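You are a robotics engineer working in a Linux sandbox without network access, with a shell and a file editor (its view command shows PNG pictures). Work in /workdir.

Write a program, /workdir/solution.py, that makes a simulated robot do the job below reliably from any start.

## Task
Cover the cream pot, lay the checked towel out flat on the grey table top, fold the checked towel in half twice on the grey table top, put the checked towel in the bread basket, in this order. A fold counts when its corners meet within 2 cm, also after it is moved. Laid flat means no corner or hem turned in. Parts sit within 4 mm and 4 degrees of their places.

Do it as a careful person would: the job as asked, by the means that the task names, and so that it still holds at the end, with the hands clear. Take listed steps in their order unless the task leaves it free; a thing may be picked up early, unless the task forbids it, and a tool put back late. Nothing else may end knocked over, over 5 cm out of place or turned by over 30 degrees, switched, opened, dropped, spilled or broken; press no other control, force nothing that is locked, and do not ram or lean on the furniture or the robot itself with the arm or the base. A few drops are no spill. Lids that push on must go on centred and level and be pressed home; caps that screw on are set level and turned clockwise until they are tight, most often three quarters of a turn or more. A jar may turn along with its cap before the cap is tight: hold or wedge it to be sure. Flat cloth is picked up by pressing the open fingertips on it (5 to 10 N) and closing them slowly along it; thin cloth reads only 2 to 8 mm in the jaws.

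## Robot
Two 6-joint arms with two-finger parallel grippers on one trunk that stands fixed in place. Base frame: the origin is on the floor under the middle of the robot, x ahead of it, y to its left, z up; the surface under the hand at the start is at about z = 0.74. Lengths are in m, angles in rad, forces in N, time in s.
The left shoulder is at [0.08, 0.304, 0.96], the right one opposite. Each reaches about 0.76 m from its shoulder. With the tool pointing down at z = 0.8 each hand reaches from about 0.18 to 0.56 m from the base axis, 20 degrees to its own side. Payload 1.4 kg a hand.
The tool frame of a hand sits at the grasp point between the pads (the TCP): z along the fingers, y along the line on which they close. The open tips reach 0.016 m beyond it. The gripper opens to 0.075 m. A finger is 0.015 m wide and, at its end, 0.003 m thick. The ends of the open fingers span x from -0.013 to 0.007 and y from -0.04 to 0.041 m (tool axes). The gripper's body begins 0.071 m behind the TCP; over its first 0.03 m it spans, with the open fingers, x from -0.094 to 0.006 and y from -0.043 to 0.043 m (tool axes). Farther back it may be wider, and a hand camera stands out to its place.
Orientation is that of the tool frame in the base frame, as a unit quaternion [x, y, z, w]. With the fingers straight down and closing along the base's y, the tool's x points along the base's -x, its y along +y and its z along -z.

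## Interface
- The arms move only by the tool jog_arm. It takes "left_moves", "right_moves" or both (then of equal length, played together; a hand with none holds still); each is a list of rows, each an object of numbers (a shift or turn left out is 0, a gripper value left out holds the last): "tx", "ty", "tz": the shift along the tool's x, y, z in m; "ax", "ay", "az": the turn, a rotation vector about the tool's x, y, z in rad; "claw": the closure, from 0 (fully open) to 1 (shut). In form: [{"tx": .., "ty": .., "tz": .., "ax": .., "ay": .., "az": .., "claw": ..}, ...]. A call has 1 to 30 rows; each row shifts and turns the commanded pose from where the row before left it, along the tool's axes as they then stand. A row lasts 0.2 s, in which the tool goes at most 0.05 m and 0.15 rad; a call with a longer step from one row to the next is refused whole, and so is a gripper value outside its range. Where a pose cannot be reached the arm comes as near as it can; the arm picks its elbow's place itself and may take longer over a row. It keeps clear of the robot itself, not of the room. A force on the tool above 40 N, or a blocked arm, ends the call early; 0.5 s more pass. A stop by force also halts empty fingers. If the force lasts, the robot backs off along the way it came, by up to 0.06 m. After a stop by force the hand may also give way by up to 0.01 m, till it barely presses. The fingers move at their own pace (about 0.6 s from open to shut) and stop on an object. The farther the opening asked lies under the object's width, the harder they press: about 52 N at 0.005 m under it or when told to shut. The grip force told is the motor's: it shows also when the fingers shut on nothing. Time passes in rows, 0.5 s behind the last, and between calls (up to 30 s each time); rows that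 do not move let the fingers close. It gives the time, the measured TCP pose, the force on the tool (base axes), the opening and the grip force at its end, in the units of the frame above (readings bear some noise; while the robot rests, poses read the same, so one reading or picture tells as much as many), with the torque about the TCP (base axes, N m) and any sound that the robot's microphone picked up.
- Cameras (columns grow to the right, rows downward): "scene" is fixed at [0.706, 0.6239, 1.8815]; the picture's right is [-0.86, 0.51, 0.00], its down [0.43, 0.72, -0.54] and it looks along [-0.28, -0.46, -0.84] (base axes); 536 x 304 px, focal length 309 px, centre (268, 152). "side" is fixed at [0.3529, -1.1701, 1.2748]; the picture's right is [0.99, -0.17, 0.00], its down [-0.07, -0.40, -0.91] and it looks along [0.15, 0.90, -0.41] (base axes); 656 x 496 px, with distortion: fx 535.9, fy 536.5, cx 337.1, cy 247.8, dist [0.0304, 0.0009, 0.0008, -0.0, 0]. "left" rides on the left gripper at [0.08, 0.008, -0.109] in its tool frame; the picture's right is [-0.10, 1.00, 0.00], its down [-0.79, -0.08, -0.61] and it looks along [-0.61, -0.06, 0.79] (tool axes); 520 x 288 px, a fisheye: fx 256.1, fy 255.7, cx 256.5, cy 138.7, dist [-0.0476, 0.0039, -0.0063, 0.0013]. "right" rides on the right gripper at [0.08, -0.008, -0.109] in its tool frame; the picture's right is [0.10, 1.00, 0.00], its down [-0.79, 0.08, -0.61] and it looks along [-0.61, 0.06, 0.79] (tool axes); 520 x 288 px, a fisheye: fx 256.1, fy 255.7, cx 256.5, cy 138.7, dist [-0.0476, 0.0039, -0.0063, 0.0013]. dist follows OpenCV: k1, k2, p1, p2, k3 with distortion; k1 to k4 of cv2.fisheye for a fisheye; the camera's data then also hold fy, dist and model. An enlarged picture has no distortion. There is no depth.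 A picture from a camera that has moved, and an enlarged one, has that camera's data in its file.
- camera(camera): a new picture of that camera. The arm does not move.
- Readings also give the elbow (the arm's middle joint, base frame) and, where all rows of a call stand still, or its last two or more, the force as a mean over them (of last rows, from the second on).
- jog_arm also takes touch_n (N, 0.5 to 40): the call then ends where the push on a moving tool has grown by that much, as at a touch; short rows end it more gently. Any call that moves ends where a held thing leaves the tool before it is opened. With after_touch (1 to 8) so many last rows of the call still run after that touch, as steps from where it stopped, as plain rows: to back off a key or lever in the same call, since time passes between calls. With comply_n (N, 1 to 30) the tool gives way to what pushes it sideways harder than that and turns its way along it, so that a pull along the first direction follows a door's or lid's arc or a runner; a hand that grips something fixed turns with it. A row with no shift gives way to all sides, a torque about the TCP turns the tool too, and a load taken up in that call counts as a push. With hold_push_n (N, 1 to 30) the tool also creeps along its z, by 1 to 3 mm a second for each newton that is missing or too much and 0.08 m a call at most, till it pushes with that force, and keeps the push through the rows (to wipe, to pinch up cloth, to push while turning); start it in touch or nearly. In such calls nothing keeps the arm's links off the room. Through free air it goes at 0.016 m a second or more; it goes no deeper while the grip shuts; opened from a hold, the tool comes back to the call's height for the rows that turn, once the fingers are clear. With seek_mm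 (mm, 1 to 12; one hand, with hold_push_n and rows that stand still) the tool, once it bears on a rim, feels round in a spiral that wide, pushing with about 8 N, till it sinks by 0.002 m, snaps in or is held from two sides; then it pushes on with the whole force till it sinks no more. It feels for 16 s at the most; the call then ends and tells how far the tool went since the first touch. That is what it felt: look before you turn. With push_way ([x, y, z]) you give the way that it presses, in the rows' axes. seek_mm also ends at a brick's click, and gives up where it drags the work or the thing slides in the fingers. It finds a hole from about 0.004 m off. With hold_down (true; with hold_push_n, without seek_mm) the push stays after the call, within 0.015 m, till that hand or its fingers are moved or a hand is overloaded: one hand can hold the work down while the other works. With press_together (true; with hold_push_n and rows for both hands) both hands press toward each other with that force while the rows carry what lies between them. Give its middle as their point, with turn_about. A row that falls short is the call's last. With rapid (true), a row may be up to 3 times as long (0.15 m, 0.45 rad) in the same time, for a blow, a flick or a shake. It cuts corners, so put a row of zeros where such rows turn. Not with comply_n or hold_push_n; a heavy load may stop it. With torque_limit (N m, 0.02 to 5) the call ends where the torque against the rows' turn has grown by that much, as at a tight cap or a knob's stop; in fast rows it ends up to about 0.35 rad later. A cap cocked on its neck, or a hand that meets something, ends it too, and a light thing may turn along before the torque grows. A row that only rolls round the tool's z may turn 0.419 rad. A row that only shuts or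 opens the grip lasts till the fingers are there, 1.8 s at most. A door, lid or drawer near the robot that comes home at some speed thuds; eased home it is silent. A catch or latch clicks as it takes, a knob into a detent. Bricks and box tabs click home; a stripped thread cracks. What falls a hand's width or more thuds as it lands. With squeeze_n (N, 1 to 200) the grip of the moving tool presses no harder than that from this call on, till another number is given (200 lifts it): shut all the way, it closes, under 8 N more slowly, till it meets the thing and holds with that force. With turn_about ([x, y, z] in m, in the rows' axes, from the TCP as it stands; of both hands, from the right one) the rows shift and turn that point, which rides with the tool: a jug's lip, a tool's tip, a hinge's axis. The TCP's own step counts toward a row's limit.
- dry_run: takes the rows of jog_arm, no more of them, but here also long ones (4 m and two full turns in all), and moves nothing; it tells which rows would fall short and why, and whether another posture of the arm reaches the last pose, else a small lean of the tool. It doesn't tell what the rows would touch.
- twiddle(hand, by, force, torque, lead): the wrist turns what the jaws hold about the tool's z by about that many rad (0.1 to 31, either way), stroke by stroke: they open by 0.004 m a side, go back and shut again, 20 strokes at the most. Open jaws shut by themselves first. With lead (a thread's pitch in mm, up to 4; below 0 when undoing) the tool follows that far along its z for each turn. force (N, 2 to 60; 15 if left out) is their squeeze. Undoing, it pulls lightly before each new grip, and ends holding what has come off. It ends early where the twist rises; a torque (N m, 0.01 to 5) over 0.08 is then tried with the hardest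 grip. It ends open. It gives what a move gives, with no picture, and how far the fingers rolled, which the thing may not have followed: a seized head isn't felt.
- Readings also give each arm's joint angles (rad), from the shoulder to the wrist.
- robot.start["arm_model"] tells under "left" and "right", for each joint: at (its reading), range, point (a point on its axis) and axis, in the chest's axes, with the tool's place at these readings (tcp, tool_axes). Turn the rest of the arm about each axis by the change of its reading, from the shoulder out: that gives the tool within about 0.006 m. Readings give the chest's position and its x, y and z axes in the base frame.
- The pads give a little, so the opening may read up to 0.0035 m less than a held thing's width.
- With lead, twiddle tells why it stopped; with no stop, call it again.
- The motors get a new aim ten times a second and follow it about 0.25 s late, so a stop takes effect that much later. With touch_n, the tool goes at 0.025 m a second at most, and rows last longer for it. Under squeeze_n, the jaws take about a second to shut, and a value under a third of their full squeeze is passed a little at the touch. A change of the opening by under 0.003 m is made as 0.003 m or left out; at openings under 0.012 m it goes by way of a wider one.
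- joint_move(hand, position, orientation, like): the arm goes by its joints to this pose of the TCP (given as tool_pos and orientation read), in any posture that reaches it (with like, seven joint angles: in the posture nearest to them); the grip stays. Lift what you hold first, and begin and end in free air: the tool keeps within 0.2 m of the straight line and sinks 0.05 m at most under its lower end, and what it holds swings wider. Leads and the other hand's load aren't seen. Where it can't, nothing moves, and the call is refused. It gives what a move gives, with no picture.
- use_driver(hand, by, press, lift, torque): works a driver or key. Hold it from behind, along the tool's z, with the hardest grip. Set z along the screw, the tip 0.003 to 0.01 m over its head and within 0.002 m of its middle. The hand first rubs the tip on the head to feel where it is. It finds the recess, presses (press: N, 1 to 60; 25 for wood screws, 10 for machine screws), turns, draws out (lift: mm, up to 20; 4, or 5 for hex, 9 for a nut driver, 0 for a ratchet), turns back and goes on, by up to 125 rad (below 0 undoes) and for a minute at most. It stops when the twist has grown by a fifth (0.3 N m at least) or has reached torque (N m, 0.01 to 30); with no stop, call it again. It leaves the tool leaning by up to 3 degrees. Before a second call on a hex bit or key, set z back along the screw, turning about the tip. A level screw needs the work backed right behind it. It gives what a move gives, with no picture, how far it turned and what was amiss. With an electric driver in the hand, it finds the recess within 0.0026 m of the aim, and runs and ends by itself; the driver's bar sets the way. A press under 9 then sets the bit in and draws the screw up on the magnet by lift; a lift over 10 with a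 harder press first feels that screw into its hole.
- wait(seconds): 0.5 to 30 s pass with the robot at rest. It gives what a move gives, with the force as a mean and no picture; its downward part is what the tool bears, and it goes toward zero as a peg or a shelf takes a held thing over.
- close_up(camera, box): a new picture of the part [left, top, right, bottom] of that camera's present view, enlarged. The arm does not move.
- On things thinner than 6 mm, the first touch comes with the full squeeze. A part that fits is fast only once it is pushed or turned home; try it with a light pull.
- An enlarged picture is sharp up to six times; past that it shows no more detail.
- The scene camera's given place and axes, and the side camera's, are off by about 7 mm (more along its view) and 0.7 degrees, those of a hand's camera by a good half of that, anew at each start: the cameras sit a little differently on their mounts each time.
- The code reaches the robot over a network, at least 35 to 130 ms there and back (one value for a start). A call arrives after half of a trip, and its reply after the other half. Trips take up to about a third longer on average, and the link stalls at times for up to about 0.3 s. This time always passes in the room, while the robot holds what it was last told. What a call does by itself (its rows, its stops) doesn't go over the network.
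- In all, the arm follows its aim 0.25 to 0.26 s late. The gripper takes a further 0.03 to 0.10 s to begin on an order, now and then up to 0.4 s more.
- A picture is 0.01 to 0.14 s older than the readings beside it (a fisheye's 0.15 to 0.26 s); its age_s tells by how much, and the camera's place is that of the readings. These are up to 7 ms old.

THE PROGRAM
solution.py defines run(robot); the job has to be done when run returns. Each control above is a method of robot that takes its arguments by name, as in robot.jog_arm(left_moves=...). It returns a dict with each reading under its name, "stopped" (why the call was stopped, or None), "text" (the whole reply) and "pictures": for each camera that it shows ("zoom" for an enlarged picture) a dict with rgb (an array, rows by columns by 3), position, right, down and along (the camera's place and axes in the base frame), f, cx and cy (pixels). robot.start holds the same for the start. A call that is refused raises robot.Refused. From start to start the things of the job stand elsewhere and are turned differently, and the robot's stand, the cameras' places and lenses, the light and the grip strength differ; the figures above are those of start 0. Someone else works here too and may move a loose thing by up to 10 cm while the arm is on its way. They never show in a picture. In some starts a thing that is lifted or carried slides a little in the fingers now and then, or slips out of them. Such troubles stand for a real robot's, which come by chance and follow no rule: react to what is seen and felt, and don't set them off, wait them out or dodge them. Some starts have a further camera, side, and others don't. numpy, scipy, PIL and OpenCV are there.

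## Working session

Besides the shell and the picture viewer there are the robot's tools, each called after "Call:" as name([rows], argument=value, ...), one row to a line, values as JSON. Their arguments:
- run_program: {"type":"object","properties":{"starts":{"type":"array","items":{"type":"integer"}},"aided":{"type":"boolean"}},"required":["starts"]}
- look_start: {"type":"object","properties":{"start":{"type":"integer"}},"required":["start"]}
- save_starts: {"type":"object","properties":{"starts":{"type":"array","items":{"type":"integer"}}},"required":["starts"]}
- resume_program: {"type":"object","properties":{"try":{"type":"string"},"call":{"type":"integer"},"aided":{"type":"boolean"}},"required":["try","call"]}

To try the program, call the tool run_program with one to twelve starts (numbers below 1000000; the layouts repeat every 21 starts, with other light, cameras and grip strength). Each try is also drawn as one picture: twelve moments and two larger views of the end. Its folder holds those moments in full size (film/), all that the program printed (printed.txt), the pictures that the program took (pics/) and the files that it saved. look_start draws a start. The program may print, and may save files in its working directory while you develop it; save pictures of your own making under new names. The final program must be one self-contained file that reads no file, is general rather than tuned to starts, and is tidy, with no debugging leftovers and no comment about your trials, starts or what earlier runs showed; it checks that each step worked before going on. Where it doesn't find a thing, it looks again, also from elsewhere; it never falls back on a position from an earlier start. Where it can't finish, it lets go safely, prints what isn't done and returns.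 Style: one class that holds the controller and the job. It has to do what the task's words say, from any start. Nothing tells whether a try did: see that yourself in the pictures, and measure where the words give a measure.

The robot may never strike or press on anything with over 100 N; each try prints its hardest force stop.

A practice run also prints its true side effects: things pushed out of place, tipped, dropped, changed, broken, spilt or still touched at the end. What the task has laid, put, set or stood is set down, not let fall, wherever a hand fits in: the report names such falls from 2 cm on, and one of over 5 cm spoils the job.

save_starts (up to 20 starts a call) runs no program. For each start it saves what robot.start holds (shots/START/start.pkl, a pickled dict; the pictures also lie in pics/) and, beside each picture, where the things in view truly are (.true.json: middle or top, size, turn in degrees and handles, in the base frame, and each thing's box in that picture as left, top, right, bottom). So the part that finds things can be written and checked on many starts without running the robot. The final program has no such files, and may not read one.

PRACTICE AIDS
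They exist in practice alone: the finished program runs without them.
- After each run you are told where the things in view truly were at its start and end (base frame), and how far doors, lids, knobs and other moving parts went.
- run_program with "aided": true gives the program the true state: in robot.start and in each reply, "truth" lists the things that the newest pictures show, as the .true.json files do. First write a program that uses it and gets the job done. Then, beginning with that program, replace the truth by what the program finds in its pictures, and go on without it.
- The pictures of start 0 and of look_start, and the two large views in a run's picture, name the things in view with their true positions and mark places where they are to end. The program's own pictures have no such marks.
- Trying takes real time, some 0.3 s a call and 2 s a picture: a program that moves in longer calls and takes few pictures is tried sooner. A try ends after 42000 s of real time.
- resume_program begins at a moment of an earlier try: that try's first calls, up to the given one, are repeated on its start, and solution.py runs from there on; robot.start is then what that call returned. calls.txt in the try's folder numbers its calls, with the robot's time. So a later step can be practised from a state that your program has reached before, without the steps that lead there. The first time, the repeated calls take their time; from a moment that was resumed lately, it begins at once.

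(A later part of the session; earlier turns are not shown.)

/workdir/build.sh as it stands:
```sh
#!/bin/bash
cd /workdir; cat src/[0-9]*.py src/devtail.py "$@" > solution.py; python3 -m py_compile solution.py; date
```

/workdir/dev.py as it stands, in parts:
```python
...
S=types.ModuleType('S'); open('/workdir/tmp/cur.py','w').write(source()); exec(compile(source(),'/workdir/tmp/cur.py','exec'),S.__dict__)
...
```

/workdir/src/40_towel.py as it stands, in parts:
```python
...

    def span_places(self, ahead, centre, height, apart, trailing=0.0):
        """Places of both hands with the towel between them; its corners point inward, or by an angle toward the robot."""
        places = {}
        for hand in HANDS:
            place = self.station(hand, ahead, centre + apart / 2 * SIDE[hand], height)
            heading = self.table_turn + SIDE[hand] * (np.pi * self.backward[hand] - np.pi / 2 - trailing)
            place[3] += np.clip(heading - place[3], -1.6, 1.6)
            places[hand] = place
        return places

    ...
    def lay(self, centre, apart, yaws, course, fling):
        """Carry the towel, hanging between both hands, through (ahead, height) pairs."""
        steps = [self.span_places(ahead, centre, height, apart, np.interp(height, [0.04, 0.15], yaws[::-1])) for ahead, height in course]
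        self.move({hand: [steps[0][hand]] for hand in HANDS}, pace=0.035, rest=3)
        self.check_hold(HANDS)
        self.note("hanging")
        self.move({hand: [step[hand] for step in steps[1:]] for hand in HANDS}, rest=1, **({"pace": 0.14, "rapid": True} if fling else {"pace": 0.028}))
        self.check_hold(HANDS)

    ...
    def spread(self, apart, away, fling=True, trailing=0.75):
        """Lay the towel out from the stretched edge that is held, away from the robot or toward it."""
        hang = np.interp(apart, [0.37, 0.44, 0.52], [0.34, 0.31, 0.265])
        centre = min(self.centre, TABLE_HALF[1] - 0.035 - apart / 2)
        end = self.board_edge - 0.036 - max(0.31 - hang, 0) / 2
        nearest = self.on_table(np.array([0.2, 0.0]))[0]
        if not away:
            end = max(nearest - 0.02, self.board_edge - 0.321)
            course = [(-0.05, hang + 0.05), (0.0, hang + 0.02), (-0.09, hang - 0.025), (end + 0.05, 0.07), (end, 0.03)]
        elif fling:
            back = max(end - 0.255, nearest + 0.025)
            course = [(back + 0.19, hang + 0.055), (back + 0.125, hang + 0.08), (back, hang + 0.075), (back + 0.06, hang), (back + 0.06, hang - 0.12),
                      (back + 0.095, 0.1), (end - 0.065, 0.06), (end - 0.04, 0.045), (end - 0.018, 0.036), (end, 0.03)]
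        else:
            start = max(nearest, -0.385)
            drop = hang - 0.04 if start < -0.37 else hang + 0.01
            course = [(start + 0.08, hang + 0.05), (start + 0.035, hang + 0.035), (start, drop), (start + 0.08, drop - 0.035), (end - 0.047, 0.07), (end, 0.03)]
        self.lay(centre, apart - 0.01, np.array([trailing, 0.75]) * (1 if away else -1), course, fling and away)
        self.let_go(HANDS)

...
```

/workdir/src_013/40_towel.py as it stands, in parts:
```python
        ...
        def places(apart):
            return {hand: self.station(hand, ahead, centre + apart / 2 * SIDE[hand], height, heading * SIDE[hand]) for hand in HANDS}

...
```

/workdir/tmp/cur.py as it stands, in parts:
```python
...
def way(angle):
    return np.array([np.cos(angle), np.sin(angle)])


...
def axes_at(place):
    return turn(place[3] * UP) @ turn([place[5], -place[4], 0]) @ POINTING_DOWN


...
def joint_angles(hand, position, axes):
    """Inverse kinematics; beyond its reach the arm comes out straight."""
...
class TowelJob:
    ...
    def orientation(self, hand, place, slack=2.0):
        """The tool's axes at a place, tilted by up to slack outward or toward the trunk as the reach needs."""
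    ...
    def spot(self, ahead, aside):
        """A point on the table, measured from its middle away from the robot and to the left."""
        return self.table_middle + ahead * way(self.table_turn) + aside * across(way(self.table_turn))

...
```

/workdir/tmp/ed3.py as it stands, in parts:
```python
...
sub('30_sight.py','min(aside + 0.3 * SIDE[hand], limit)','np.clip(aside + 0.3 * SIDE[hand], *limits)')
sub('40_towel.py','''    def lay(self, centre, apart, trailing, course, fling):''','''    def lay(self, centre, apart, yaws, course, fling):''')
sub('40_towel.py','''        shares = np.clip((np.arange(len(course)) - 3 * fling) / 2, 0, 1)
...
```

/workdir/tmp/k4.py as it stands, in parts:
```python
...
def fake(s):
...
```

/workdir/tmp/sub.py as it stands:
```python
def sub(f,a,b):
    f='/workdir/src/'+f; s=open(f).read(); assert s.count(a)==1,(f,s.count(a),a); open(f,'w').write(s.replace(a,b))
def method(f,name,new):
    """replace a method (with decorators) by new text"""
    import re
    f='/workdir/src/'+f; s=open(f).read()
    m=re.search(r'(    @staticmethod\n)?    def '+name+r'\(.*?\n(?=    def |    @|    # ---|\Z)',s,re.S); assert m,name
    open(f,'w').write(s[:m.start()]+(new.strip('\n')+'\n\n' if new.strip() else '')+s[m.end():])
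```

```bash
cd /workdir && cat > tmp/ed4.py <<'E'
import sys; sys.path.insert(0,'tmp')
from sub import *
sub('40_towel.py','''    def span_places(self, ahead, centre, height, apart, trailing=0.0):''','''    def span_places(self, ahead, centre, height, apart, trailing=0.0, slant=0.0):''')
sub('40_towel.py','''            places[hand] = place
        return places''','''            place[4:] = -slant * way(self.table_turn - place[3])
            places[hand] = place
        return places''')
sub('40_towel.py','''np.interp(height, [0.04, 0.15], yaws[::-1])) for ahead, height in course]''','''np.interp(height, [0.04, 0.15], yaws[::-1]),
                                  fling * np.interp(self.spot(ahead, 0)[0], [0.25, 0.5], [0.35, 0])) for ahead, height in course]''')
E
python3 tmp/ed4.py; OMP_NUM_THREADS=1 python3 tmp/k4.py 0 2 4 13 15 | cut -c1-400
```

```text
0
    [ 0.485 -0.025]
    -0.2
    jumps ["('lay', 'left', np.float64(0.47), [0.29, 0.45, 0.94])", "('lay', 'left', np.float64(0.48), [0.22, 0.41, 1.16])", "('lay', 'left', np.float64(0.48), [0.29, 0.45, 1.06])", "('lay', 'left', np.float64(0.5), [0.29, 0.42, 0.97])", "('lay', 'left', np.float64(0.52), [0.29, 0.42, 0.97])", "('lay', 'left', np.float64(0.56), [0.28, 0.41, 1.09])"]
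2
    [ 0.635 -0.175]
    -0.19
    jumps []
4
    [ 0.535 -0.375]
    -0.16
    jumps ["('lay', 'left', np.float64(0.45), [0.31, 0.16, 0.97])", "('lay', 'left', np.float64(0.48), [0.31, 0.18, 0.94])", "('lay', 'right', np.float64(0.45), [0.29, -0.34, 1.02])", "('lay', 'right', np.float64(0.45), [0.3, -0.26, 1.06])", "('lay', 'right', np.float64(0.47), [0.31, -0.21, 0.97])", "('lay', 'right', np.float64(0.5), [0.31, -0.22, 0.97])", "('lay', 'right', np.float64(0.5), [0.31,
13
    [ 0.535 -0.175]
    -0.14
    jumps ["('lay', 'left', np.float64(0.46), [0.29, 0.35, 1.02])", "('lay', 'left', np.float64(0.47), [0.3, 0.3, 1.06])", "('lay', 'left', np.float64(0.5), [0.31, 0.27, 0.97])", "('lay', 'left', np.float64(0.51), [0.28, 0.34, 1.02])", "('lay', 'left', np.float64(0.52), [0.31, 0.27, 0.97])", "('lay', 'left', np.float64(0.52), [0.31, 0.3, 0.94])"]
15
    [ 0.485 -0.125]
    -0.16
    jumps ["('lay', 'left', np.float64(0.48), [0.22, 0.34, 1.13])", "('lay', 'left', np.float64(0.5), [0.28, 0.32, 1.09])", "('lay', 'left', np.float64(0.55), [0.29, 0.32, 0.97])", "('lay', 'left', np.float64(0.55), [0.29, 0.35, 0.94])", "('lay', 'left', np.float64(0.55), [0.29, 0.39, 1.02])", "('lay', 'left', np.float64(0.67), [0.28, 0.35, 1.06])"]
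[[[-125.0, -3.0, -5.0], [65.0, 4.0, -74.0], [5.0, 2.0, -122.0], [34.0, 0.0, -45.0], [44.0, 0.0, -40.0], [24.0, 0.0, -15.0], [22.0, 0.0, -9.0], [18.0, 0.0, -6.0], [0.0, 0.0, 0.0]], [[-123.0, -3.0, -7.0], [62.0, 4.0, -73.0], [4.0, 3.0, -120.0], [34.0, -0.0, -45.0], [44.0, -0.0, -40.0], [24.0, 0.0, -15.0], [22.0, 0.0, -9.0], [18.0, 0.0, -6.0], [0.0, 0.0, 0.0]]]
```

```bash
cd /workdir && cat > tmp/k5.py <<'E'
import sys; sys.path.insert(0,'.'); sys.path.insert(0,'tmp')
from k4 import *
J=fake(13)
for bw in (0,1):
  for tr in (-.15,.6):
    J.backward={h:bw for h in S.HANDS}; print(bw,tr)
    for a,h in ((-.1,.365),(-.165,.39),(-.29,.385),(-.23,.31),(-.23,.19),(-.195,.1)):
        p=J.span_places(a,.26,h,.435,tr)['left']; A=J.orientation('left',p); print('  ',p.round(2),A[:,2].round(2),S.joint_angles('left',p[:3]-S.axes_at(p)@S.FINGERTIP,S.axes_at(p)).round(2))
E
OMP_NUM_THREADS=1 python3 tmp/k5.py
```

```text
0 -0.15
   [ 0.44  0.3   1.1  -1.42 -0.   -0.  ] [ 0.41  0.   -0.91] [-0.11  0.74  0.24  2.16  0.    1.31]
   [ 0.37  0.3   1.13 -1.42 -0.   -0.  ] [ 0.48  0.   -0.88] [-0.14  0.61  0.24  2.29  0.    1.28]
   [ 0.25  0.3   1.12 -1.42 -0.   -0.  ] [ 0.66  0.01 -0.75] [-0.23 -0.07  1.21  2.01  0.    1.2 ]
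   [ 0.31  0.3   1.05 -1.42 -0.   -0.  ] [ 0.27  0.   -0.96] [-0.17 -0.01  1.49  1.66  0.    1.25]
   [ 0.31  0.3   0.93 -1.42 -0.   -0.  ] [ 0.  0. -1.] [-0.17 -0.05  2.01  1.18  0.    1.25]
   [ 0.34  0.3   0.84 -1.42 -0.   -0.  ] [ 0.  0. -1.] [-0.15  0.19  2.13  0.82  0.    1.27]
0 0.6
   [ 0.44  0.3   1.1  -1.59  0.   -0.  ] [ 0.41  0.   -0.91] [-0.12  0.73  0.24  2.17  0.    1.47]
   [ 0.37  0.3   1.13 -1.59  0.   -0.  ] [ 0.48  0.   -0.88] [-0.14  0.6   0.24  2.3   0.    1.45]
   [ 0.25  0.3   1.12 -1.59  0.   -0.  ] [ 0.68  0.01 -0.73] [-0.24 -0.1   1.23  2.01  0.    1.35]
   [ 0.31  0.3   1.05 -1.59  0.   -0.  ] [ 0.27  0.   -0.96] [-0.18 -0.04  1.52  1.66  0.    1.41]
   [ 0.31  0.3   0.93 -1.59  0.   -0.  ] [ 0.  0. -1.] [-0.18 -0.08  2.04  1.18  0.    1.41]
   [ 0.34  0.3   0.84 -1.59  0.   -0.  ] [ 0.  0. -1.] [-0.16  0.16  2.16  0.82  0.    1.43]
1 -0.15
   [0.44 0.3  1.1  1.61 0.   0.  ] [ 0.41  0.   -0.91] [ 0.13  0.73  0.24  2.17  0.   -1.47]
   [0.37 0.3  1.13 1.61 0.   0.  ] [ 0.48  0.   -0.88] [ 0.16  0.6   0.24  2.3   0.   -1.45]
   [0.25 0.3  1.12 1.61 0.   0.  ] [ 0.68  0.01 -0.73] [ 0.26 -0.1   1.23  2.01  0.   -1.35]
   [0.31 0.3  1.05 1.61 0.   0.  ] [ 0.27  0.   -0.96] [ 0.2  -0.04  1.52  1.66  0.   -1.41]
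   [0.31 0.3  0.93 1.61 0.   0.  ] [ 0.  0. -1.] [ 0.2  -0.08  2.04  1.18  0.   -1.41]
   [0.34 0.3  0.84 1.61 0.   0.  ] [ 0.  0. -1.] [ 0.18  0.16  2.16  0.82  0.   -1.43]
1 0.6
   [ 0.44  0.3   1.1   0.97 -0.    0.  ] [ 0.46  0.   -0.89] [ 0.1   0.76  0.24  2.14  0.   -0.87]
   [ 0.37  0.3   1.13  0.97 -0.    0.  ] [ 0.5   0.   -0.87] [ 0.12  0.64  0.24  2.26  0.   -0.85]
   [ 0.25  0.3   1.12  0.97 -0.    0.  ] [ 0.64  0.01 -0.76] [ 0.19 -0.01  1.14  2.    0.   -0.78]
   [ 0.31  0.3   1.05  0.97 -0.    0.  ] [ 0.27  0.   -0.96] [ 0.15  0.06  1.41  1.67  0.   -0.82]
   [ 0.31  0.3   0.93  0.97 -0.    0.  ] [ 0.  0. -1.] [ 0.15  0.02  1.94  1.18  0.   -0.82]
   [ 0.34  0.3   0.84  0.97 -0.    0.  ] [ 0.  0. -1.] [ 0.13  0.26  2.05  0.84  0.   -0.84]
```

```bash
cd /workdir && cat > tmp/ed5.py <<'E'
import sys; sys.path.insert(0,'tmp')
from sub import *
sub('40_towel.py','''apart, trailing=0.0, slant=0.0):''','''apart, trailing=0.0):''')
sub('40_towel.py','''            place[4:] = -slant * way(self.table_turn - place[3])
''','''            # The wrists reach high up only with the fingers leaning forward.
            place[4:] = np.interp(height, [0.1, 0.39], [0, 0.55]) * way(self.table_turn - place[3])
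''')
sub('40_towel.py','''yaws[::-1]),
                                  fling * np.interp(self.spot(ahead, 0)[0], [0.25, 0.5], [0.35, 0])) for ahead''','''yaws[::-1])) for ahead''')
sub('40_towel.py','''            course = [(back + 0.19, hang + 0.055), (back + 0.125, hang + 0.08), (back, hang + 0.075),''','''            course = [(back + 0.19, hang + 0.055), (back + 0.125, hang + 0.075), (back, hang + 0.07),''')
E
python3 tmp/ed5.py; OMP_NUM_THREADS=1 python3 tmp/k4.py 0 2 4 13 15 6 | cut -c1-400; ./build.sh tmp/base.py tmp/e6.py
```

```text
0
    [ 0.485 -0.025]
    -0.2
    jumps ["('lay', 'left', np.float64(0.49), [0.28, 0.42, 1.09])"]
2
    [ 0.635 -0.175]
    -0.19
    jumps []
4
    [ 0.535 -0.375]
    -0.16
    jumps ["('lay', 'right', np.float64(0.49), [0.3, -0.21, 1.09])"]
13
    [ 0.535 -0.175]
    -0.14
    jumps ["('lay', 'left', np.float64(0.48), [0.3, 0.27, 1.09])"]
15
    [ 0.485 -0.125]
    -0.16
    jumps []
6
    [ 0.585 -0.125]
    -0.1
    jumps []
[[[-125.0, 0.0, -5.0], [62.0, -0.0, -69.0], [4.0, 0.0, -120.0], [36.0, 0.0, -45.0], [95.0, 0.0, -40.0], [25.0, 0.0, -15.0], [22.0, 0.0, -9.0], [18.0, -0.0, -6.0], [0.0, 0.0, 0.0]], [[-125.0, -0.0, -5.0], [62.0, -0.0, -69.0], [4.0, 0.0, -120.0], [36.0, 0.0, -45.0], [95.0, 0.0, -40.0], [25.0, -0.0, -15.0], [22.0, 0.0, -9.0], [17.0, -0.0, -6.0], [0.0, 0.0, 0.0]]]
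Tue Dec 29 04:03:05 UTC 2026
```

Call:
run_program(starts=[42,43,44,46,47,48,49,51,54,55,57,58], aided=true)

```text
start 42: the program ran to its end; ended at 357 s after 207 calls; force stops 0; side effects: none; picture: runs/016_start42/film.png
truly, at the start (base frame, m): sour cream lid middle [0.564, 0.436, 0.765], turned 175.0 degrees; checked towel middle [0.34, 0.402, 0.764], its own corners [[0.261, 0.333, 0.741], [0.258, 0.469, 0.741], [0.307, 0.421, 0.779], [0.361, 0.315, 0.741]], 23% lying open; grey table top top [0.485, -0.025, 0.74], turned -90.0 degrees; basket top [0.345, -0.363, 0.745], turned -99.0 degrees; sour cream pot middle [0.535, 0.28, 0.775], turned -90.0 degrees; serving board middle [0.535, 0.33, 0.744], turned -90.0 degrees
truly, at the end (base frame, m): sour cream lid middle [0.537, 0.28, 0.814], turned 160.0 degrees; checked towel middle [0.275, 0.237, 0.746], its own corners [[0.164, 0.004, 0.741], [0.149, 0.455, 0.742], [0.344, 0.487, 0.75], [0.413, 0.053, 0.741]], 67% lying open; grey table top top [0.485, -0.025, 0.74], turned -90.0 degrees; basket top [0.345, -0.363, 0.745], turned -99.0 degrees; sour cream pot middle [0.535, 0.279, 0.775], turned -89.0 degrees; serving board middle [0.538, 0.328, 0.744], turned -91.0 degrees; bread basket middle [0.345, -0.363, 0.762], turned -99.0 degrees
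truly, parts that move: pink bun box left front ear turns from 90 (shut) to 0 (open) degrees: -0 at the start, -0 to -0 on the way, -0 at the end; pink bun box front wall turns from 90 (shut) to 0 (open) degrees: 0 at the start, 0 to 0 on the way, 0 at the end
locked (arm near the robot's body); the commanded pose is now the measured one)

start 43: the program ran to its end; ended at 420 s after 266 calls; force stops 0; side effects: none; picture: runs/016_start43/film.png
truly, at the start (base frame, m): sour cream lid middle [0.595, 0.196, 0.767], turned -108.0 degrees; checked towel middle [0.429, 0.197, 0.764], its own corners [[0.343, 0.135, 0.75], [0.361, 0.273, 0.742], [0.41, 0.223, 0.783], [0.452, 0.095, 0.771]], 20% lying open; grey table top top [0.585, -0.225, 0.74], turned -90.0 degrees; basket top [0.45, -0.518, 0.745], turned -104.0 degrees
truly, at the end (base frame, m): sour cream lid middle [0.637, 0.079, 0.814], turned -118.0 degrees; checked towel middle [0.455, -0.484, 0.767], its own corners [[0.539, -0.613, 0.751], [0.543, -0.618, 0.75], [0.537, -0.636, 0.755], [0.421, -0.367, 0.769]], 20% lying open; grey table top top [0.585, -0.225, 0.74], turned -90.0 degrees; basket top [0.45, -0.518, 0.745], turned -104.0 degrees; bread basket middle [0.45, -0.518, 0.762], turned -104.0 degrees

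start 44: the program ran to its end; ended at 443 s after 269 calls; force stops 0; side effects: none; picture: runs/016_start44/film.png
truly, at the start (base frame, m): sour cream lid middle [0.733, 0.29, 0.764], turned -97.0 degrees; checked towel middle [0.494, 0.298, 0.765], its own corners [[0.417, 0.232, 0.741], [0.419, 0.377, 0.742], [0.475, 0.317, 0.791], [0.504, 0.2, 0.75]], 19% lying open; grey table top top [0.635, -0.175, 0.74], turned -90.0 degrees; basket top [0.483, -0.495, 0.745], turned -96.0 degrees
truly, at the end (base frame, m): sour cream lid middle [0.686, 0.131, 0.814], turned -108.0 degrees; checked towel middle [0.529, 0.064, 0.749], its own corners [[0.641, -0.14, 0.741], [0.619, 0.316, 0.741], [0.318, 0.217, 0.741], [0.563, -0.101, 0.758]], 57% lying open; grey table top top [0.635, -0.175, 0.74], turned -90.0 degrees; basket top [0.483, -0.495, 0.745], turned -96.0 degrees; bread basket middle [0.483, -0.495, 0.762], turned -96.0 degrees

start 46: the program ran to its end; ended at 448 s after 268 calls; force stops 0; side effects: none; picture: runs/016_start46/film.png
truly, at the start (base frame, m): sour cream lid middle [0.647, 0.035, 0.764], turned -70.0 degrees; checked towel middle [0.376, 0.101, 0.765], its own corners [[0.293, 0.037, 0.741], [0.307, 0.173, 0.741], [0.348, 0.123, 0.782], [0.389, -0.002, 0.744]], 19% lying open; grey table top top [0.535, -0.375, 0.74], turned -90.0 degrees; basket top [0.401, -0.687, 0.745], turned -73.0 degrees; sour cream pot middle [0.585, -0.07, 0.775], turned -90.0 degrees; serving board middle [0.585, -0.02, 0.744], turned -90.0 degrees
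truly, at the end (base frame, m): sour cream lid middle [0.586, -0.069, 0.814], turned -79.0 degrees; checked towel middle [0.449, -0.291, 0.751], its own corners [[0.34, -0.352, 0.741], [0.482, -0.18, 0.742], [0.413, -0.045, 0.746], [0.339, -0.484, 0.741]], 41% lying open; grey table top top [0.535, -0.375, 0.74], turned -90.0 degrees; basket top [0.401, -0.687, 0.745], turned -73.0 degrees

start 47: the program ran to its end; ended at 580 s after 371 calls; force stops 0; side effects: none; picture: runs/016_start47/film.png
truly, at the start (base frame, m): sour cream lid middle [0.607, 0.198, 0.767], turned 103.0 degrees; checked towel middle [0.442, 0.264, 0.763], its own corners [[0.34, 0.231, 0.748], [0.397, 0.352, 0.741], [0.428, 0.301, 0.78], [0.428, 0.161, 0.767]], 23% lying open; grey table top top [0.585, -0.225, 0.74], turned -90.0 degrees; basket top [0.441, -0.519, 0.745], turned -89.0 degrees; sour cream pot middle [0.635, 0.08, 0.775], turned -90.0 degrees; serving board middle [0.635, 0.13, 0.744], turned -90.0 degrees
truly, at the end (base frame, m): sour cream lid middle [0.509, -0.237, 0.759], turned 161.0 degrees; checked towel middle [0.481, 0.022, 0.746], its own corners [[0.296, -0.047, 0.741], [0.576, 0.265, 0.754], [0.321, 0.137, 0.745], [0.548, -0.243, 0.759]], 55% lying open; grey table top top [0.585, -0.225, 0.74], turned -90.0 degrees; basket top [0.441, -0.519, 0.745], turned -89.0 degrees; bread basket middle [0.441, -0.519, 0.762], turned -89.0 degrees

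start 48: the program ran to its end; ended at 505 s after 292 calls; force stops 0; side effects: none; picture: runs/016_start48/film.png
truly, at the start (base frame, m): sour cream lid middle [0.656, 0.304, 0.767], turned -143.0 degrees; checked towel middle [0.411, 0.262, 0.763], its own corners [[0.313, 0.238, 0.741], [0.366, 0.377, 0.742], [0.41, 0.296, 0.783], [0.383, 0.166, 0.757]], 21% lying open; grey table top top [0.585, -0.125, 0.74], turned -90.0 degrees; basket top [0.441, -0.395, 0.745], turned -68.0 degrees; sour cream pot middle [0.635, 0.18, 0.775], turned -90.0 degrees; serving board middle [0.635, 0.23, 0.744], turned -90.0 degrees
truly, at the end (base frame, m): sour cream lid middle [0.643, 0.179, 0.814], turned -159.0 degrees; checked towel middle [0.393, -0.103, 0.758], its own corners [[0.364, -0.113, 0.741], [0.413, -0.061, 0.751], [0.358, -0.203, 0.741], [0.367, 0.062, 0.741]], 24% lying open; grey table top top [0.585, -0.125, 0.74], turned -90.0 degrees; basket top [0.441, -0.395, 0.745], turned -68.0 degrees; bread basket middle [0.441, -0.395, 0.762], turned -68.0 degrees

start 49: the program ran to its end; ended at 448 s after 286 calls; force stops 0; side effects: none; picture: runs/016_start49/film.png
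truly, at the start (base frame, m): sour cream lid middle [0.681, 0.192, 0.767], turned -133.0 degrees; checked towel middle [0.442, 0.176, 0.763], its own corners [[0.347, 0.139, 0.741], [0.395, 0.268, 0.741], [0.433, 0.195, 0.793], [0.418, 0.067, 0.768]], 21% lying open; grey table top top [0.585, -0.225, 0.74], turned -90.0 degrees; basket top [0.45, -0.525, 0.745], turned -87.0 degrees
truly, at the end (base frame, m): sour cream lid middle [0.637, 0.08, 0.814], turned -144.0 degrees; checked towel middle [0.469, 0.042, 0.744], its own corners [[0.323, -0.197, 0.746], [0.323, 0.277, 0.743], [0.517, 0.272, 0.741], [0.53, -0.186, 0.741]], 77% lying open; grey table top top [0.585, -0.225, 0.74], turned -90.0 degrees; basket top [0.45, -0.525, 0.745], turned -87.0 degrees; bread basket middle [0.45, -0.525, 0.762], turned -87.0 degrees

start 51: the program ran to its end; ended at 435 s after 288 calls; force stops 0; side effects: none; picture: runs/016_start51/film.png
truly, at the start (base frame, m): sour cream lid middle [0.694, 0.303, 0.764], turned 160.0 degrees; checked towel middle [0.399, 0.267, 0.763], its own corners [[0.3, 0.24, 0.741], [0.358, 0.357, 0.741], [0.392, 0.288, 0.792], [0.379, 0.156, 0.764]], 21% lying open; grey table top top [0.585, -0.125, 0.74], turned -90.0 degrees; basket top [0.411, -0.423, 0.745], turned -93.0 degrees; sour cream pot middle [0.635, 0.18, 0.775], turned -90.0 degrees; serving board middle [0.635, 0.23, 0.744], turned -90.0 degrees
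truly, at the end (base frame, m): sour cream lid middle [0.636, 0.18, 0.814], turned 148.0 degrees; checked towel middle [0.447, 0.139, 0.744], its own corners [[0.515, -0.096, 0.75], [0.532, 0.358, 0.744], [0.294, 0.379, 0.746], [0.305, -0.097, 0.741]], 81% lying open; grey table top top [0.585, -0.125, 0.74], turned -90.0 degrees; basket top [0.411, -0.423, 0.745], turned -93.0 degrees; bread basket middle [0.411, -0.423, 0.762], turned -93.0 degrees
truly, parts that move: pink bun box left inner wall turns from 90 (shut) to 0 (open) degrees: 0 at the start, 0 to 0 on the way, 0 at the end; pink bun box left front ear turns from 90 (shut) to 0 (open) degrees: -0 at the start, -0 to -0 on the way, -0 at the end; pink bun box left outer wall turns from 90 (shut) to 0 (open) degrees: 0 at the start, 0 to 0 on the way, 0 at the end; pink bun box front wall turns from 90 (shut) to 0 (open) degrees: 0 at the start, 0 to 0 on the way, 0 at the end

start 54: the program ran to its end; ended at 474 s after 292 calls; force stops 0; side effects: none; picture: runs/016_start54/film.png
truly, at the start (base frame, m): sour cream lid middle [0.605, 0.341, 0.767], turned -136.0 degrees; checked towel middle [0.402, 0.344, 0.763], its own corners [[0.329, 0.272, 0.741], [0.31, 0.407, 0.745], [0.363, 0.37, 0.787], [0.438, 0.247, 0.776]], 21% lying open; grey table top top [0.535, -0.075, 0.74], turned -90.0 degrees; basket top [0.373, -0.436, 0.745], turned -82.0 degrees; sour cream pot middle [0.585, 0.23, 0.775], turned -90.0 degrees; serving board middle [0.585, 0.28, 0.744], turned -90.0 degrees
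truly, at the end (base frame, m): sour cream lid middle [0.587, 0.229, 0.814], turned -149.0 degrees; checked towel middle [0.394, 0.213, 0.743], its own corners [[0.526, -0.042, 0.741], [0.519, 0.396, 0.741], [0.285, 0.474, 0.741], [0.201, 0.006, 0.741]], 87% lying open; grey table top top [0.535, -0.075, 0.74], turned -90.0 degrees; basket top [0.373, -0.436, 0.745], turned -82.0 degrees; serving board middle [0.585, 0.28, 0.744], turned -90.0 degrees; sour cream pot middle [0.585, 0.23, 0.775], turned -90.0 degrees

start 55: the program ran to its end; ended at 487 s after 320 calls; force stops 0; side effects: none; picture: runs/016_start55/film.png
truly, at the start (base frame, m): sour cream lid middle [0.579, 0.261, 0.767], turned -54.0 degrees; checked towel middle [0.373, 0.228, 0.761], its own corners [[0.3, 0.151, 0.741], [0.269, 0.294, 0.749], [0.339, 0.243, 0.779], [0.424, 0.129, 0.771]], 23% lying open; grey table top top [0.535, -0.175, 0.74], turned -90.0 degrees; basket top [0.391, -0.447, 0.745], turned -96.0 degrees; sour cream pot middle [0.585, 0.13, 0.775], turned -90.0 degrees
truly, at the end (base frame, m): sour cream lid middle [0.587, 0.129, 0.814], turned -67.0 degrees; checked towel middle [0.392, 0.095, 0.745], its own corners [[0.48, 0.249, 0.76], [0.491, -0.128, 0.75], [0.232, -0.132, 0.741], [0.316, 0.237, 0.741]], 74% lying open; grey table top top [0.535, -0.175, 0.74], turned -90.0 degrees; basket top [0.391, -0.447, 0.745], turned -96.0 degrees; bread basket middle [0.391, -0.447, 0.762], turned -96.0 degrees

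start 57: the program ran to its end; ended at 457 s after 263 calls; force stops 0; side effects: none; picture: runs/016_start57/film.png
truly, at the start (base frame, m): sour cream lid middle [0.497, 0.336, 0.765], turned 163.0 degrees; checked towel middle [0.305, 0.372, 0.763], its own corners [[0.214, 0.316, 0.741], [0.216, 0.463, 0.753], [0.29, 0.398, 0.779], [0.321, 0.267, 0.778]], 21% lying open; grey table top top [0.485, -0.125, 0.74], turned -90.0 degrees; basket top [0.304, -0.402, 0.745], turned -90.0 degrees; serving board middle [0.535, 0.23, 0.744], turned -90.0 degrees; sour cream pot middle [0.535, 0.18, 0.775], turned -90.0 degrees; bread basket middle [0.304, -0.402, 0.762], turned -90.0 degrees
truly, at the end (base frame, m): sour cream lid middle [0.534, 0.179, 0.814], turned 147.0 degrees; checked towel middle [0.398, 0.129, 0.747], its own corners [[0.46, -0.17, 0.741], [0.224, 0.216, 0.741], [0.495, 0.4, 0.741], [0.246, 0.066, 0.744]], 50% lying open; grey table top top [0.485, -0.125, 0.74], turned -90.0 degrees; basket top [0.304, -0.402, 0.745], turned -90.0 degrees; bread basket middle [0.304, -0.402, 0.762], turned -90.0 degrees; serving board middle [0.535, 0.23, 0.744], turned -90.0 degrees; sour cream pot middle [0.535, 0.18, 0.775], turned -90.0 degrees

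start 58: the program ran to its end; ended at 435 s after 257 calls; force stops 0; side effects: none; picture: runs/016_start58/film.png
truly, at the start (base frame, m): sour cream lid middle [0.645, 0.432, 0.765], turned -166.0 degrees; checked towel middle [0.445, 0.362, 0.764], its own corners [[0.348, 0.319, 0.741], [0.383, 0.454, 0.741], [0.459, 0.396, 0.792], [0.467, 0.262, 0.772]], 21% lying open; grey table top top [0.585, -0.025, 0.74], turned -90.0 degrees; basket top [0.44, -0.322, 0.745], turned -110.0 degrees; sour cream pot middle [0.635, 0.28, 0.775], turned -90.0 degrees; serving board middle [0.635, 0.33, 0.744], turned -90.0 degrees; bread basket middle [0.44, -0.322, 0.762], turned -110.0 degrees
truly, at the end (base frame, m): sour cream lid middle [0.637, 0.281, 0.814], turned -177.0 degrees; checked towel middle [0.441, 0.238, 0.743], its own corners [[0.527, 0.004, 0.758], [0.545, 0.467, 0.746], [0.28, 0.47, 0.747], [0.317, 0.006, 0.751]], 82% lying open; grey table top top [0.585, -0.025, 0.74], turned -90.0 degrees; basket top [0.44, -0.322, 0.745], turned -110.0 degrees; bread basket middle [0.44, -0.322, 0.762], turned -110.0 degrees; serving board middle [0.635, 0.33, 0.744], turned -90.0 degrees; sour cream pot middle [0.635, 0.28, 0.775], turned -90.0 degrees
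```

```bash
cd /workdir; for s in 42 43 44 46 47 48 49 51 54 55 57 58; do echo "== $s"; grep -E "ROUND|LAY|TROUBLE|FLAT|COVERED|GAP|RECOVER|flat\?|Error|!!" runs/016_start$s/out.txt | grep -v "stopped: touch" | sed -E 's/np.float(64|32)//g; s/np.(True|False)_/\1/g; s/ [0-9]+r\]/]/' | cut -c1-170; done > tmp/o.txt; head -150 tmp/o.txt
```

```text
== 42
[66 93s] COVERED
[73 100s] flat? 0.246 [0.197 0.256] [0.054 0.048 0.036 0.018] [-0.278 -0.025  0.007 -0.247]
[73 100s] ROUND 0 0.25 [] [(-0.55), (-1.35), (-1.1), (-0.9)]
[113 191s] LAY apart 0.561 away 1 fling 1 trailing 0.60 far None
[126 207s] flat? 0.516 [0.285 0.444] [0.102 0.13  0.03  0.006] [-0.316 -0.243  0.038 -0.034]
[126 207s] ROUND 1 0.52 [((0.41), False)] [(0.71), (0.72), (-0.01), (-0.18), (-0.53)]
[144 241s] !! stopped: stopped in row 6 (right hand): the force on the tool changed by as much as was asked; the commanded pose now lies on the row's line, as far along a
[145 243s] !! stopped: stopped in row 6 (right hand): the force on the tool changed by as much as was asked; the commanded pose now lies on the row's line, as far along a
[162 281s] LAY apart 0.561 away 1 fling 1 trailing -0.15 far False
[175 295s] flat? 0.542 [0.259 0.476] [0.11  0.006 0.024 0.09 ] [-0.297 -0.041  0.023 -0.233]
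[175 295s] ROUND 2 0.54 [((0.35), False)] [(0.36), (0.32), (-0.31), (0.65)]
[193 333s] !! stopped: stopped in row 9 (right hand): the force on the tool changed by as much as was asked; the commanded pose now lies on the row's line, as far along a
[194 336s] !! stopped: stopped in row 6 (left hand): the force on the tool changed by as much as was asked; the commanded pose now lies on the row's line, as far along as
[194 336s] LAY apart 0.434 away 0 fling 1 trailing 0.60 far False
[200 347s] !! left hand out of reach, approached as far as the arm can: row 1 (row 1: the arm would meet the robot's body; short by 0.019 m and 0.07 rad)
[200 347s] TROUBLE a move fell short (out of reach)
[205 355s] !! right hand out of reach, approached as far as the arm can: row 1 (row 1: the arm would meet the robot's body; short by 0.015 m and 0.07 rad)
[205 355s] RECOVER a move fell short (out of reach)
[207 356s] !! stopped: stopped in row 2 (right hand): the arm was blocked (arm near the robot's body); the commanded pose is now the measured one right hand out of reach,
    raise RuntimeError(f"a move fell short ({self.state['stopped'] or 'out of reach'})")
RuntimeError: a move fell short (out of reach)
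    raise RuntimeError(f"a move fell short ({self.state['stopped'] or 'out of reach'})")
RuntimeError: a move fell short (out of reach)
    except RuntimeError as e: R.say('RECOVER',e); J.grip(HANDS,0.07); [J.park(h) for h in HANDS]
    raise RuntimeError(f"a move fell short ({self.state['stopped'] or 'out of reach'})")
RuntimeError: a move fell short (stopped in row 2 (right hand): the arm was blocked (arm near the robot's body); the commanded pose is now the measured one)
== 43
[64 86s] COVERED
[71 92s] flat? 0.213 [0.205 0.214] [0.047 0.054 0.031 0.028] [-0.254 -0.05  -0.036 -0.24 ]
[71 92s] ROUND 0 0.21 [] [(-0.7), (-0.18), (-0.31), (-0.42), (-0.65), (-0.64)]
[112 180s] LAY apart 0.549 away 1 fling 1 trailing 0.60 far None
[125 193s] flat? 0.346 [0.228 0.396] [0.117 0.075 0.026 0.034] [-0.234 -0.21   0.018 -0.006]
[125 193s] ROUND 1 0.35 [] [(0.41), (0.31), (-0.42), (-0.8)]
[149 245s] LAY apart 0.577 away 1 fling 1 trailing -0.15 far None
[161 256s] flat? 0.537 [0.283 0.523] [0.171 0.003 0.025 0.136] [-0.303 -0.022  0.036 -0.245]
[161 256s] ROUND 2 0.54 [((0.36), False)] [(0.01), (-1.3), (-0.26), (-1.15), (-0.74), (0.81)]
[188 302s] !! stopped: stopped in row 7 (right hand): the force on the tool changed by as much as was asked; the commanded pose now lies on the row's line, as far along a
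[189 305s] !! stopped: stopped in row 4 (right hand): the force on the tool changed by as much as was asked; the commanded pose now lies on the row's line, as far along a
[189 305s] LAY apart 0.445 away 1 fling 0 trailing 0.60 far False
[202 323s] flat? 1.018 [0.348 0.479] [0.009 0.011 0.008 0.013] [-0.334  0.014  0.031 -0.317]
[202 323s] FLAT
[224 349s] GAP 1 [[-4.0, -1.0, -3.0], [-6.0, -1.0, -1.0]]
[248 385s] GAP 2 [[66.0, 74.0, -4.0], [-28.0, 19.0, 0.0], [24.0, -32.0, -3.0], [70.0, 87.0, -1.0]]
[266 420s] GAP 3 [[118.0, -246.0, -18.0], [6.0, 18.0, -5.0], [-4.0, 5.0, 1.0], [116.0, -269.0, -14.0]]
== 44
[65 86s] COVERED
[72 92s] flat? 0.213 [0.194 0.23 ] [0.038 0.038 0.015 0.059] [-0.259 -0.176  0.005 -0.078]
[72 92s] ROUND 0 0.21 [] [(-1.23), (-0.67), (-0.67), (-1.44), (-1.28), (-0.35), (-0.67), (-0.87)]
[111 168s] LAY apart 0.546 away 1 fling 1 trailing -0.15 far None
[124 180s] flat? 0.426 [0.252 0.475] [0.139 0.032 0.104 0.011] [-0.27  -0.105  0.131 -0.034]
[124 180s] ROUND 1 0.43 [] [(0.73), (-1.26), (-0.77), (-0.46), (0.28)]
[148 234s] LAY apart 0.567 away 1 fling 0 trailing 0.60 far None
[161 249s] flat? 0.572 [0.26  0.538] [0.128 0.129 0.039 0.015] [-0.282 -0.21   0.048 -0.025]
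[161 249s] ROUND 2 0.57 [] [(-0.37), (0.57), (0.54), (-0.86), (0.23)]
[185 303s] LAY apart 0.582 away 1 fling 1 trailing -0.15 far None
[198 315s] flat? 0.604 [0.265 0.568] [0.152 0.005 0.023 0.142] [-0.281 -0.017  0.007 -0.258]
[198 315s] ROUND 3 0.6 [] [(0.77), (-0.88), (-0.1)]
[222 367s] !! stopped: stopped in row 10 (right hand): the force on the tool changed by as much as was asked; the commanded pose now lies on the row's line, as far along 
[223 369s] !! stopped: stopped in row 6 (left hand): the force on the tool changed by as much as was asked; the commanded pose now lies on the row's line, as far along as
[223 369s] LAY apart 0.435 away 1 fling 1 trailing 0.60 far None
[236 383s] flat? 0.622 [0.321 0.472] [0.074 0.192 0.013 0.003] [-0.319 -0.302  0.019  0.002]
[236 383s] ROUND 4 0.62 [((0.85), True)] [(0.7), (-0.14), (0.79), (0.56)]
[255 422s] !! stopped: stopped in row 6 (right hand): the force on the tool changed by as much as was asked; the commanded pose now lies on the row's line, as far along a
[256 424s] !! stopped: stopped in row 3 (right hand): the force on the tool changed by as much as was asked; the commanded pose now lies on the row's line, as far along a
[256 424s] LAY apart 0.436 away 1 fling 0 trailing -0.15 far True
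[269 442s] flat? 0.568 [0.307 0.467] [0.081 0.173 0.005 0.01 ] [-0.311 -0.293  0.013 -0.004]
== 46
[63 88s] COVERED
[70 94s] flat? 0.214 [0.191 0.236] [0.034 0.04  0.015 0.063] [-0.265 -0.215 -0.029 -0.078]
[70 94s] ROUND 0 0.21 [] [(-0.55), (-0.14), (-0.39), (-0.83), (-1.31), (-1.05), (-0.73), (-0.89)]
[110 172s] !! stopped: stopped in row 10 (left hand): the force on the tool changed by as much as was asked; the commanded pose now lies on the row's line, as far along a
[111 175s] !! stopped: stopped in row 5 (left hand): the force on the tool changed by as much as was asked; the commanded pose now lies on the row's line, as far along as
[111 175s] LAY apart 0.390 away 1 fling 1 trailing -0.15 far None
[124 188s] flat? 0.345 [0.168 0.409] [0.012 0.034 0.036 0.019] [-0.144  0.023  0.051 -0.116]
[124 188s] ROUND 1 0.34 [] [(0.8), (-0.47), (-0.28), (-0.42)]
[148 236s] LAY apart 0.578 away 1 fling 1 trailing 0.60 far None
[161 248s] flat? 0.565 [0.262 0.519] [0.118 0.01  0.006 0.137] [-0.261  0.002  0.005 -0.258]
[161 248s] ROUND 2 0.56 [] [(0.53), (0.38), (-0.25), (0.05)]
[184 304s] LAY apart 0.568 away 1 fling 1 trailing -0.15 far None
[197 319s] flat? 0.528 [0.237 0.532] [0.11  0.152 0.026 0.007] [-0.269 -0.202  0.033 -0.034]
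[197 319s] ROUND 3 0.53 [] [(0.77), (-0.29), (-1.38), (-0.17)]
[219 370s] !! stopped: stopped in row 12 (left hand): the force on the tool changed by as much as was asked; the commanded pose now lies on the row's line, as far along a
[220 372s] !! stopped: stopped in row 5 (left hand): the force on the tool changed by as much as was asked; the commanded pose now lies on the row's line, as far along as
[220 372s] LAY apart 0.449 away 1 fling 1 trailing 0.60 far None
[233 386s] flat? 0.339 [0.203 0.443] [0.095 0.075 0.076 0.01 ] [-0.19  -0.128  0.073  0.011]
[233 386s] ROUND 4 0.34 [] [(0.74), (-0.17), (-1.4), (0.41), (-0.26), (0.13), (-0.47)]
[255 434s] LAY apart 0.537 away 1 fling 1 trailing -0.15 far None
[268 447s] flat? 0.443 [0.192 0.467] [0.019 0.052 0.076 0.03 ] [-0.197 -0.006  0.039 -0.153]
== 47
[37 53s] TROUBLE lid the lid is not where it was
[63 87s] TROUBLE lid the lid is not where it was
[89 121s] TROUBLE lid the lid is not where it was
[115 155s] TROUBLE lid the lid is not where it was
[130 174s] NOT COVERED the lid does not sit on the pot
[139 185s] flat? 0.287 [0.214 0.334] [0.064 0.134 0.018 0.04 ] [-0.292 -0.045  0.099 -0.148]
[139 185s] ROUND 0 0.29 [] [(-0.34), (-0.58), (-0.81), (-0.52), (-0.47)]
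[179 266s] LAY apart 0.571 away 1 fling 1 trailing 0.60 far None
[192 278s] flat? 0.628 [0.289 0.553] [0.127 0.011 0.053 0.14 ] [-0.307 -0.026  0.103 -0.178]
[192 278s] ROUND 1 0.63 [((0.37), True)] [(0.75), (0.56), (0.06), (-0.89)]
[213 306s] TROUBLE the jaws do not catch the corner
[225 321s] flat? 0.596 [0.265 0.562] [0.143 0.013 0.047 0.15 ] [-0.272 -0.008  0.028 -0.236]
[225 321s] ROUND 2 0.6 [] [(0.72), (0.27), (0.25), (-0.88)]
[247 361s] !! stopped: stopped in row 4 (left hand): the held thing left the tool; the commanded pose is now the measured one
[247 361s] TROUBLE a move fell short (stopped in row 4 (left hand): the held thing left the tool; the commanded pose is now the measured one)
[264 389s] flat? 0.387 [0.174 0.45 ] [0.063 0.029 0.063 0.05 ] [-0.25  -0.076 -0.069 -0.243]
[264 389s] ROUND 3 0.39 [] [(-0.03), (-0.69), (0.55)]
[304 465s] LAY apart 0.596 away 1 fling 1 trailing -0.15 far None
[317 477s] flat? 0.344 [0.255 0.3  ] [0.062 0.005 0.013 0.077] [-0.386 -0.135  0.004 -0.247]
[317 477s] ROUND 4 0.34 [] [(-0.73), (-1.31), (0.07), (-0.08)]
[358 566s] LAY apart 0.575 away 1 fling 1 trailing 0.60 far None
[371 579s] flat? 0.612 [0.285 0.546] [0.167 0.029 0.02  0.125] [-0.291 -0.006  0.02  -0.265]
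== 48
[64 86s] COVERED
[71 92s] flat? 0.231 [0.201 0.258] [0.054 0.053 0.037 0.054] [-0.308 -0.156  0.007 -0.145]
[71 92s] ROUND 0 0.23 [] [(-0.74), (-0.61), (-0.48), (-0.01), (-1.32), (-1.05), (-0.88)]
[112 176s] LAY apart 0.554 away 1 fling 1 trailing 0.60 far None
[125 190s] flat? 0.455 [0.283 0.467] [0.031 0.037 0.201 0.005] [-0.265 -0.097  0.167 -0.001]
[125 190s] ROUND 1 0.46 [] [(-1.29), (-1.03), (-0.04), (0.06)]
[167 273s] LAY apart 0.552 away 1 fling 0 trailing -0.15 far None
[180 290s] flat? 0.471 [0.241 0.47 ] [0.107 0.115 0.038 0.02 ] [-0.242 -0.223  0.018 -0.001]
[180 290s] ROUND 2 0.47 [] [(0.22), (0.71), (-0.28), (-0.66), (-0.28)]
[204 345s] !! stopped: stopped in row 9 (right hand): the force on the tool changed by as much as was asked; the commanded pose now lies on the row's line, as far along a
[205 348s] !! stopped: stopped in row 6 (right hand): the force on the tool changed by as much as was asked; the commanded pose now lies on the row's line, as far along a
[205 348s] LAY apart 0.506 away 1 fling 1 trailing 0.60 far None
[218 361s] flat? 0.546 [0.347 0.399] [0.029 0.064 0.198 0.004] [-0.332 -0.142  0.192  0.003]
[218 361s] ROUND 3 0.55 [((0.3), False)] [(0.46), (-1.47), (-0.13), (-0.77), (-0.41)]
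[236 394s] !! stopped: stopped in row 8 (right hand): the force on the tool changed by as much as was asked; the commanded pose now lies on the row's line, as far along a
[237 396s] !! stopped: stopped in row 5 (right hand): the force on the tool changed by as much as was asked; the commanded pose now lies on the row's line, as far along a
[237 396s] LAY apart 0.416 away 1 fling 1 trailing -0.15 far False
[250 410s] flat? 0.672 [0.314 0.412] [0.015 0.014 0.027 0.1  ] [-0.302  0.012  0.026 -0.288]
[250 410s] ROUND 4 0.67 [] [(0.68), (-0.63), (-0.15), (-0.09)]
[274 469s] LAY apart 0.555 away 1 fling 0 trailing 0.60 far None
[275 471s] !! stopped: stopped in row 3 (left hand): the held thing left the tool; the commanded pose is now the measured one
[275 471s] TROUBLE a move fell short (stopped in row 3 (left hand): the held thing left the tool; the commanded pose is now the measured one)
[292 504s] flat? 0.274 [0.152 0.374] [0.049 0.048 0.046 0.054] [-0.324 -0.201 -0.058 -0.18 ]
== 49
[66 85s] COVERED
[73 91s] flat? 0.222 [0.206 0.244] [0.045 0.034 0.012 0.071] [-0.256 -0.2    0.001 -0.055]
[73 91s] ROUND 0 0.22 [] [(-0.08), (-0.88), (0.11), (-0.33), (-0.54), (-0.1), (-1.2), (-0.55)]
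[111 164s] LAY apart 0.583 away 1 fling 0 trailing -0.15 far None
[124 180s] flat? 0.611 [0.266 0.538] [0.134 0.005 0.01  0.134] [-0.278 -0.012  0.002 -0.265]
[124 180s] ROUND 1 0.61 [((0.65), False)] [(0.66), (-0.06), (0.5), (-0.21)]
[143 214s] !! stopped: stopped in row 7 (right hand): the force on the tool changed by as much as was asked; the commanded pose now lies on the row's line, as far along a
[144 216s] !! stopped: stopped in row 5 (right hand): the force on the tool changed by as much as was asked; the commanded pose now lies on the row's line, as far along a
[144 216s] LAY apart 0.428 away 0 fling 1 trailing 0.60 far False
[157 235s] flat? 0.813 [0.283 0.485] [0.027 0.009 0.017 0.015] [-0.362 -0.33  -0.047 -0.08 ]
[157 235s] ROUND 2 0.81 [((0.8), True)] [(0.48), (0.39), (-0.09), (0.42)]
[174 270s] !! stopped: stopped in row 6 (right hand): the force on the tool changed by as much as was asked; the commanded pose now lies on the row's line, as far along a
[175 273s] !! stopped: stopped in row 5 (left hand): the force on the tool changed by as much as was asked; the commanded pose now lies on the row's line, as far along as
```

```bash
cd /workdir && cat > tmp/rounds.py <<'E'
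import re,sys,glob
run=sys.argv[1]
for f in sorted(glob.glob(f'runs/{run}_start*/out.txt'),key=lambda f:int(re.search(r'start(\d+)',f)[1])):
    s=re.search(r'start(\d+)',f)[1]
    if sys.argv[2:] and s not in sys.argv[2:]: continue
    o=[]; op=None
    for l in open(f):
        l=re.sub(r'np\.float\d+\(([^)]*)\)',r'\1',l).replace('np.','').strip(); m=re.match(r'\[(\d+) (\d+)s \d+r\]\s+(.*)',l)
        if not m: continue
        c,t,x=m.groups()
        if x.startswith('layout'): o.append(x)
        if x.startswith('towel'): op=x.split()[-2]
        if x.startswith('flat?'): o.append(f'={op}@{c}')
        if x.startswith('ROUND'): o.append('\n    '+('H' if '[(' in x else '-'))
        if x.startswith('LAY'): w=x.split(); o.append(f"{w[2]} {'A' if w[4]=='1' else 'T'}{'f' if w[6]=='1' and w[4]=='1' else 's'} y{w[8]} {w[10][0]} ({c})")
        if x.startswith(('TROUBLE','RECOVER','NOT','FLAT','GAP')): o.append(f'[{c}] '+x[:90])
    print(s,*o)
E
python3 tmp/rounds.py 016 49 51 54 55 57 58
```

```text
49 layout 7 6 (0, 0) =0.21@73 
    - 0.583 As y-0.15 N (111) =0.57@124 
    H 0.428 Ts y0.60 F (144) =0.78@157 
    H 0.433 Af y-0.15 T (175) =0.82@188 
    H 0.450 Ts y0.60 F (208) =0.84@221 
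    H 0.429 Ts y-0.15 F (241) =0.74@254 
    H 0.452 Af y0.60 T (273) =0.77@286
51 layout 9 7 (-1, -1) =0.21@75 
    - 0.572 Af y-0.15 N (114) =0.57@127 
    H 0.428 Af y0.60 F (147) =0.8@160 
    H 0.426 As y-0.15 F (179) =0.82@192 
    H 0.425 Af y0.60 F (211) =0.85@224 
    H 0.452 Af y-0.15 F (243) =0.85@256 
    H 0.428 As y0.60 F (275) =0.81@288
54 layout 12 8 (-1, 0) =0.21@71 
    - 0.579 Af y0.60 N (111) =0.5@124 
    H 0.512 Af y-0.15 F (161) =0.52@174 
    H 0.433 Ts y0.60 F (192) =0.68@205 
    H 0.427 Ts y-0.15 F (224) =0.65@237 
    H [248] TROUBLE the towel lies out of reach =0.69@260 
    H 0.441 Af y-0.15 T (279) =0.87@292
55 layout 13 9 (0, 0) [49] TROUBLE lid the pot is not where it was =0.23@97 
    - 0.474 Af y0.60 N (120) =0.47@133 
    - 0.555 Af y-0.15 N (174) =0.5@187 
    H 0.456 Af y0.60 F (206) =0.77@219 
    H 0.435 Af y-0.15 F (237) =0.84@250 
    H 0.400 Af y0.60 F (276) =0.68@289 
    H 0.397 Af y-0.15 F (307) =0.74@320
57 layout 15 10 (-1, -1) =0.21@71 
    - 0.563 Af y-0.15 N (110) =0.53@123 
    - 0.473 Af y0.60 N (166) =0.54@179 
    - [183] TROUBLE a move fell short (out of reach) =0.54@194 
    - [198] TROUBLE a move fell short (out of reach) =0.54@209 
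    - 0.581 Af y-0.15 N (250) =0.5@263
58 layout 16 11 (-1, 0) =0.21@73 
    - 0.561 Af y-0.15 N (114) =0.59@127 
    - 0.580 As y0.60 N (149) =0.57@162 
    H 0.444 Af y-0.15 F (180) =0.81@193 
    H 0.442 Af y0.60 T (212) =0.87@225 
    H 0.415 As y-0.15 F (244) =0.82@257
```

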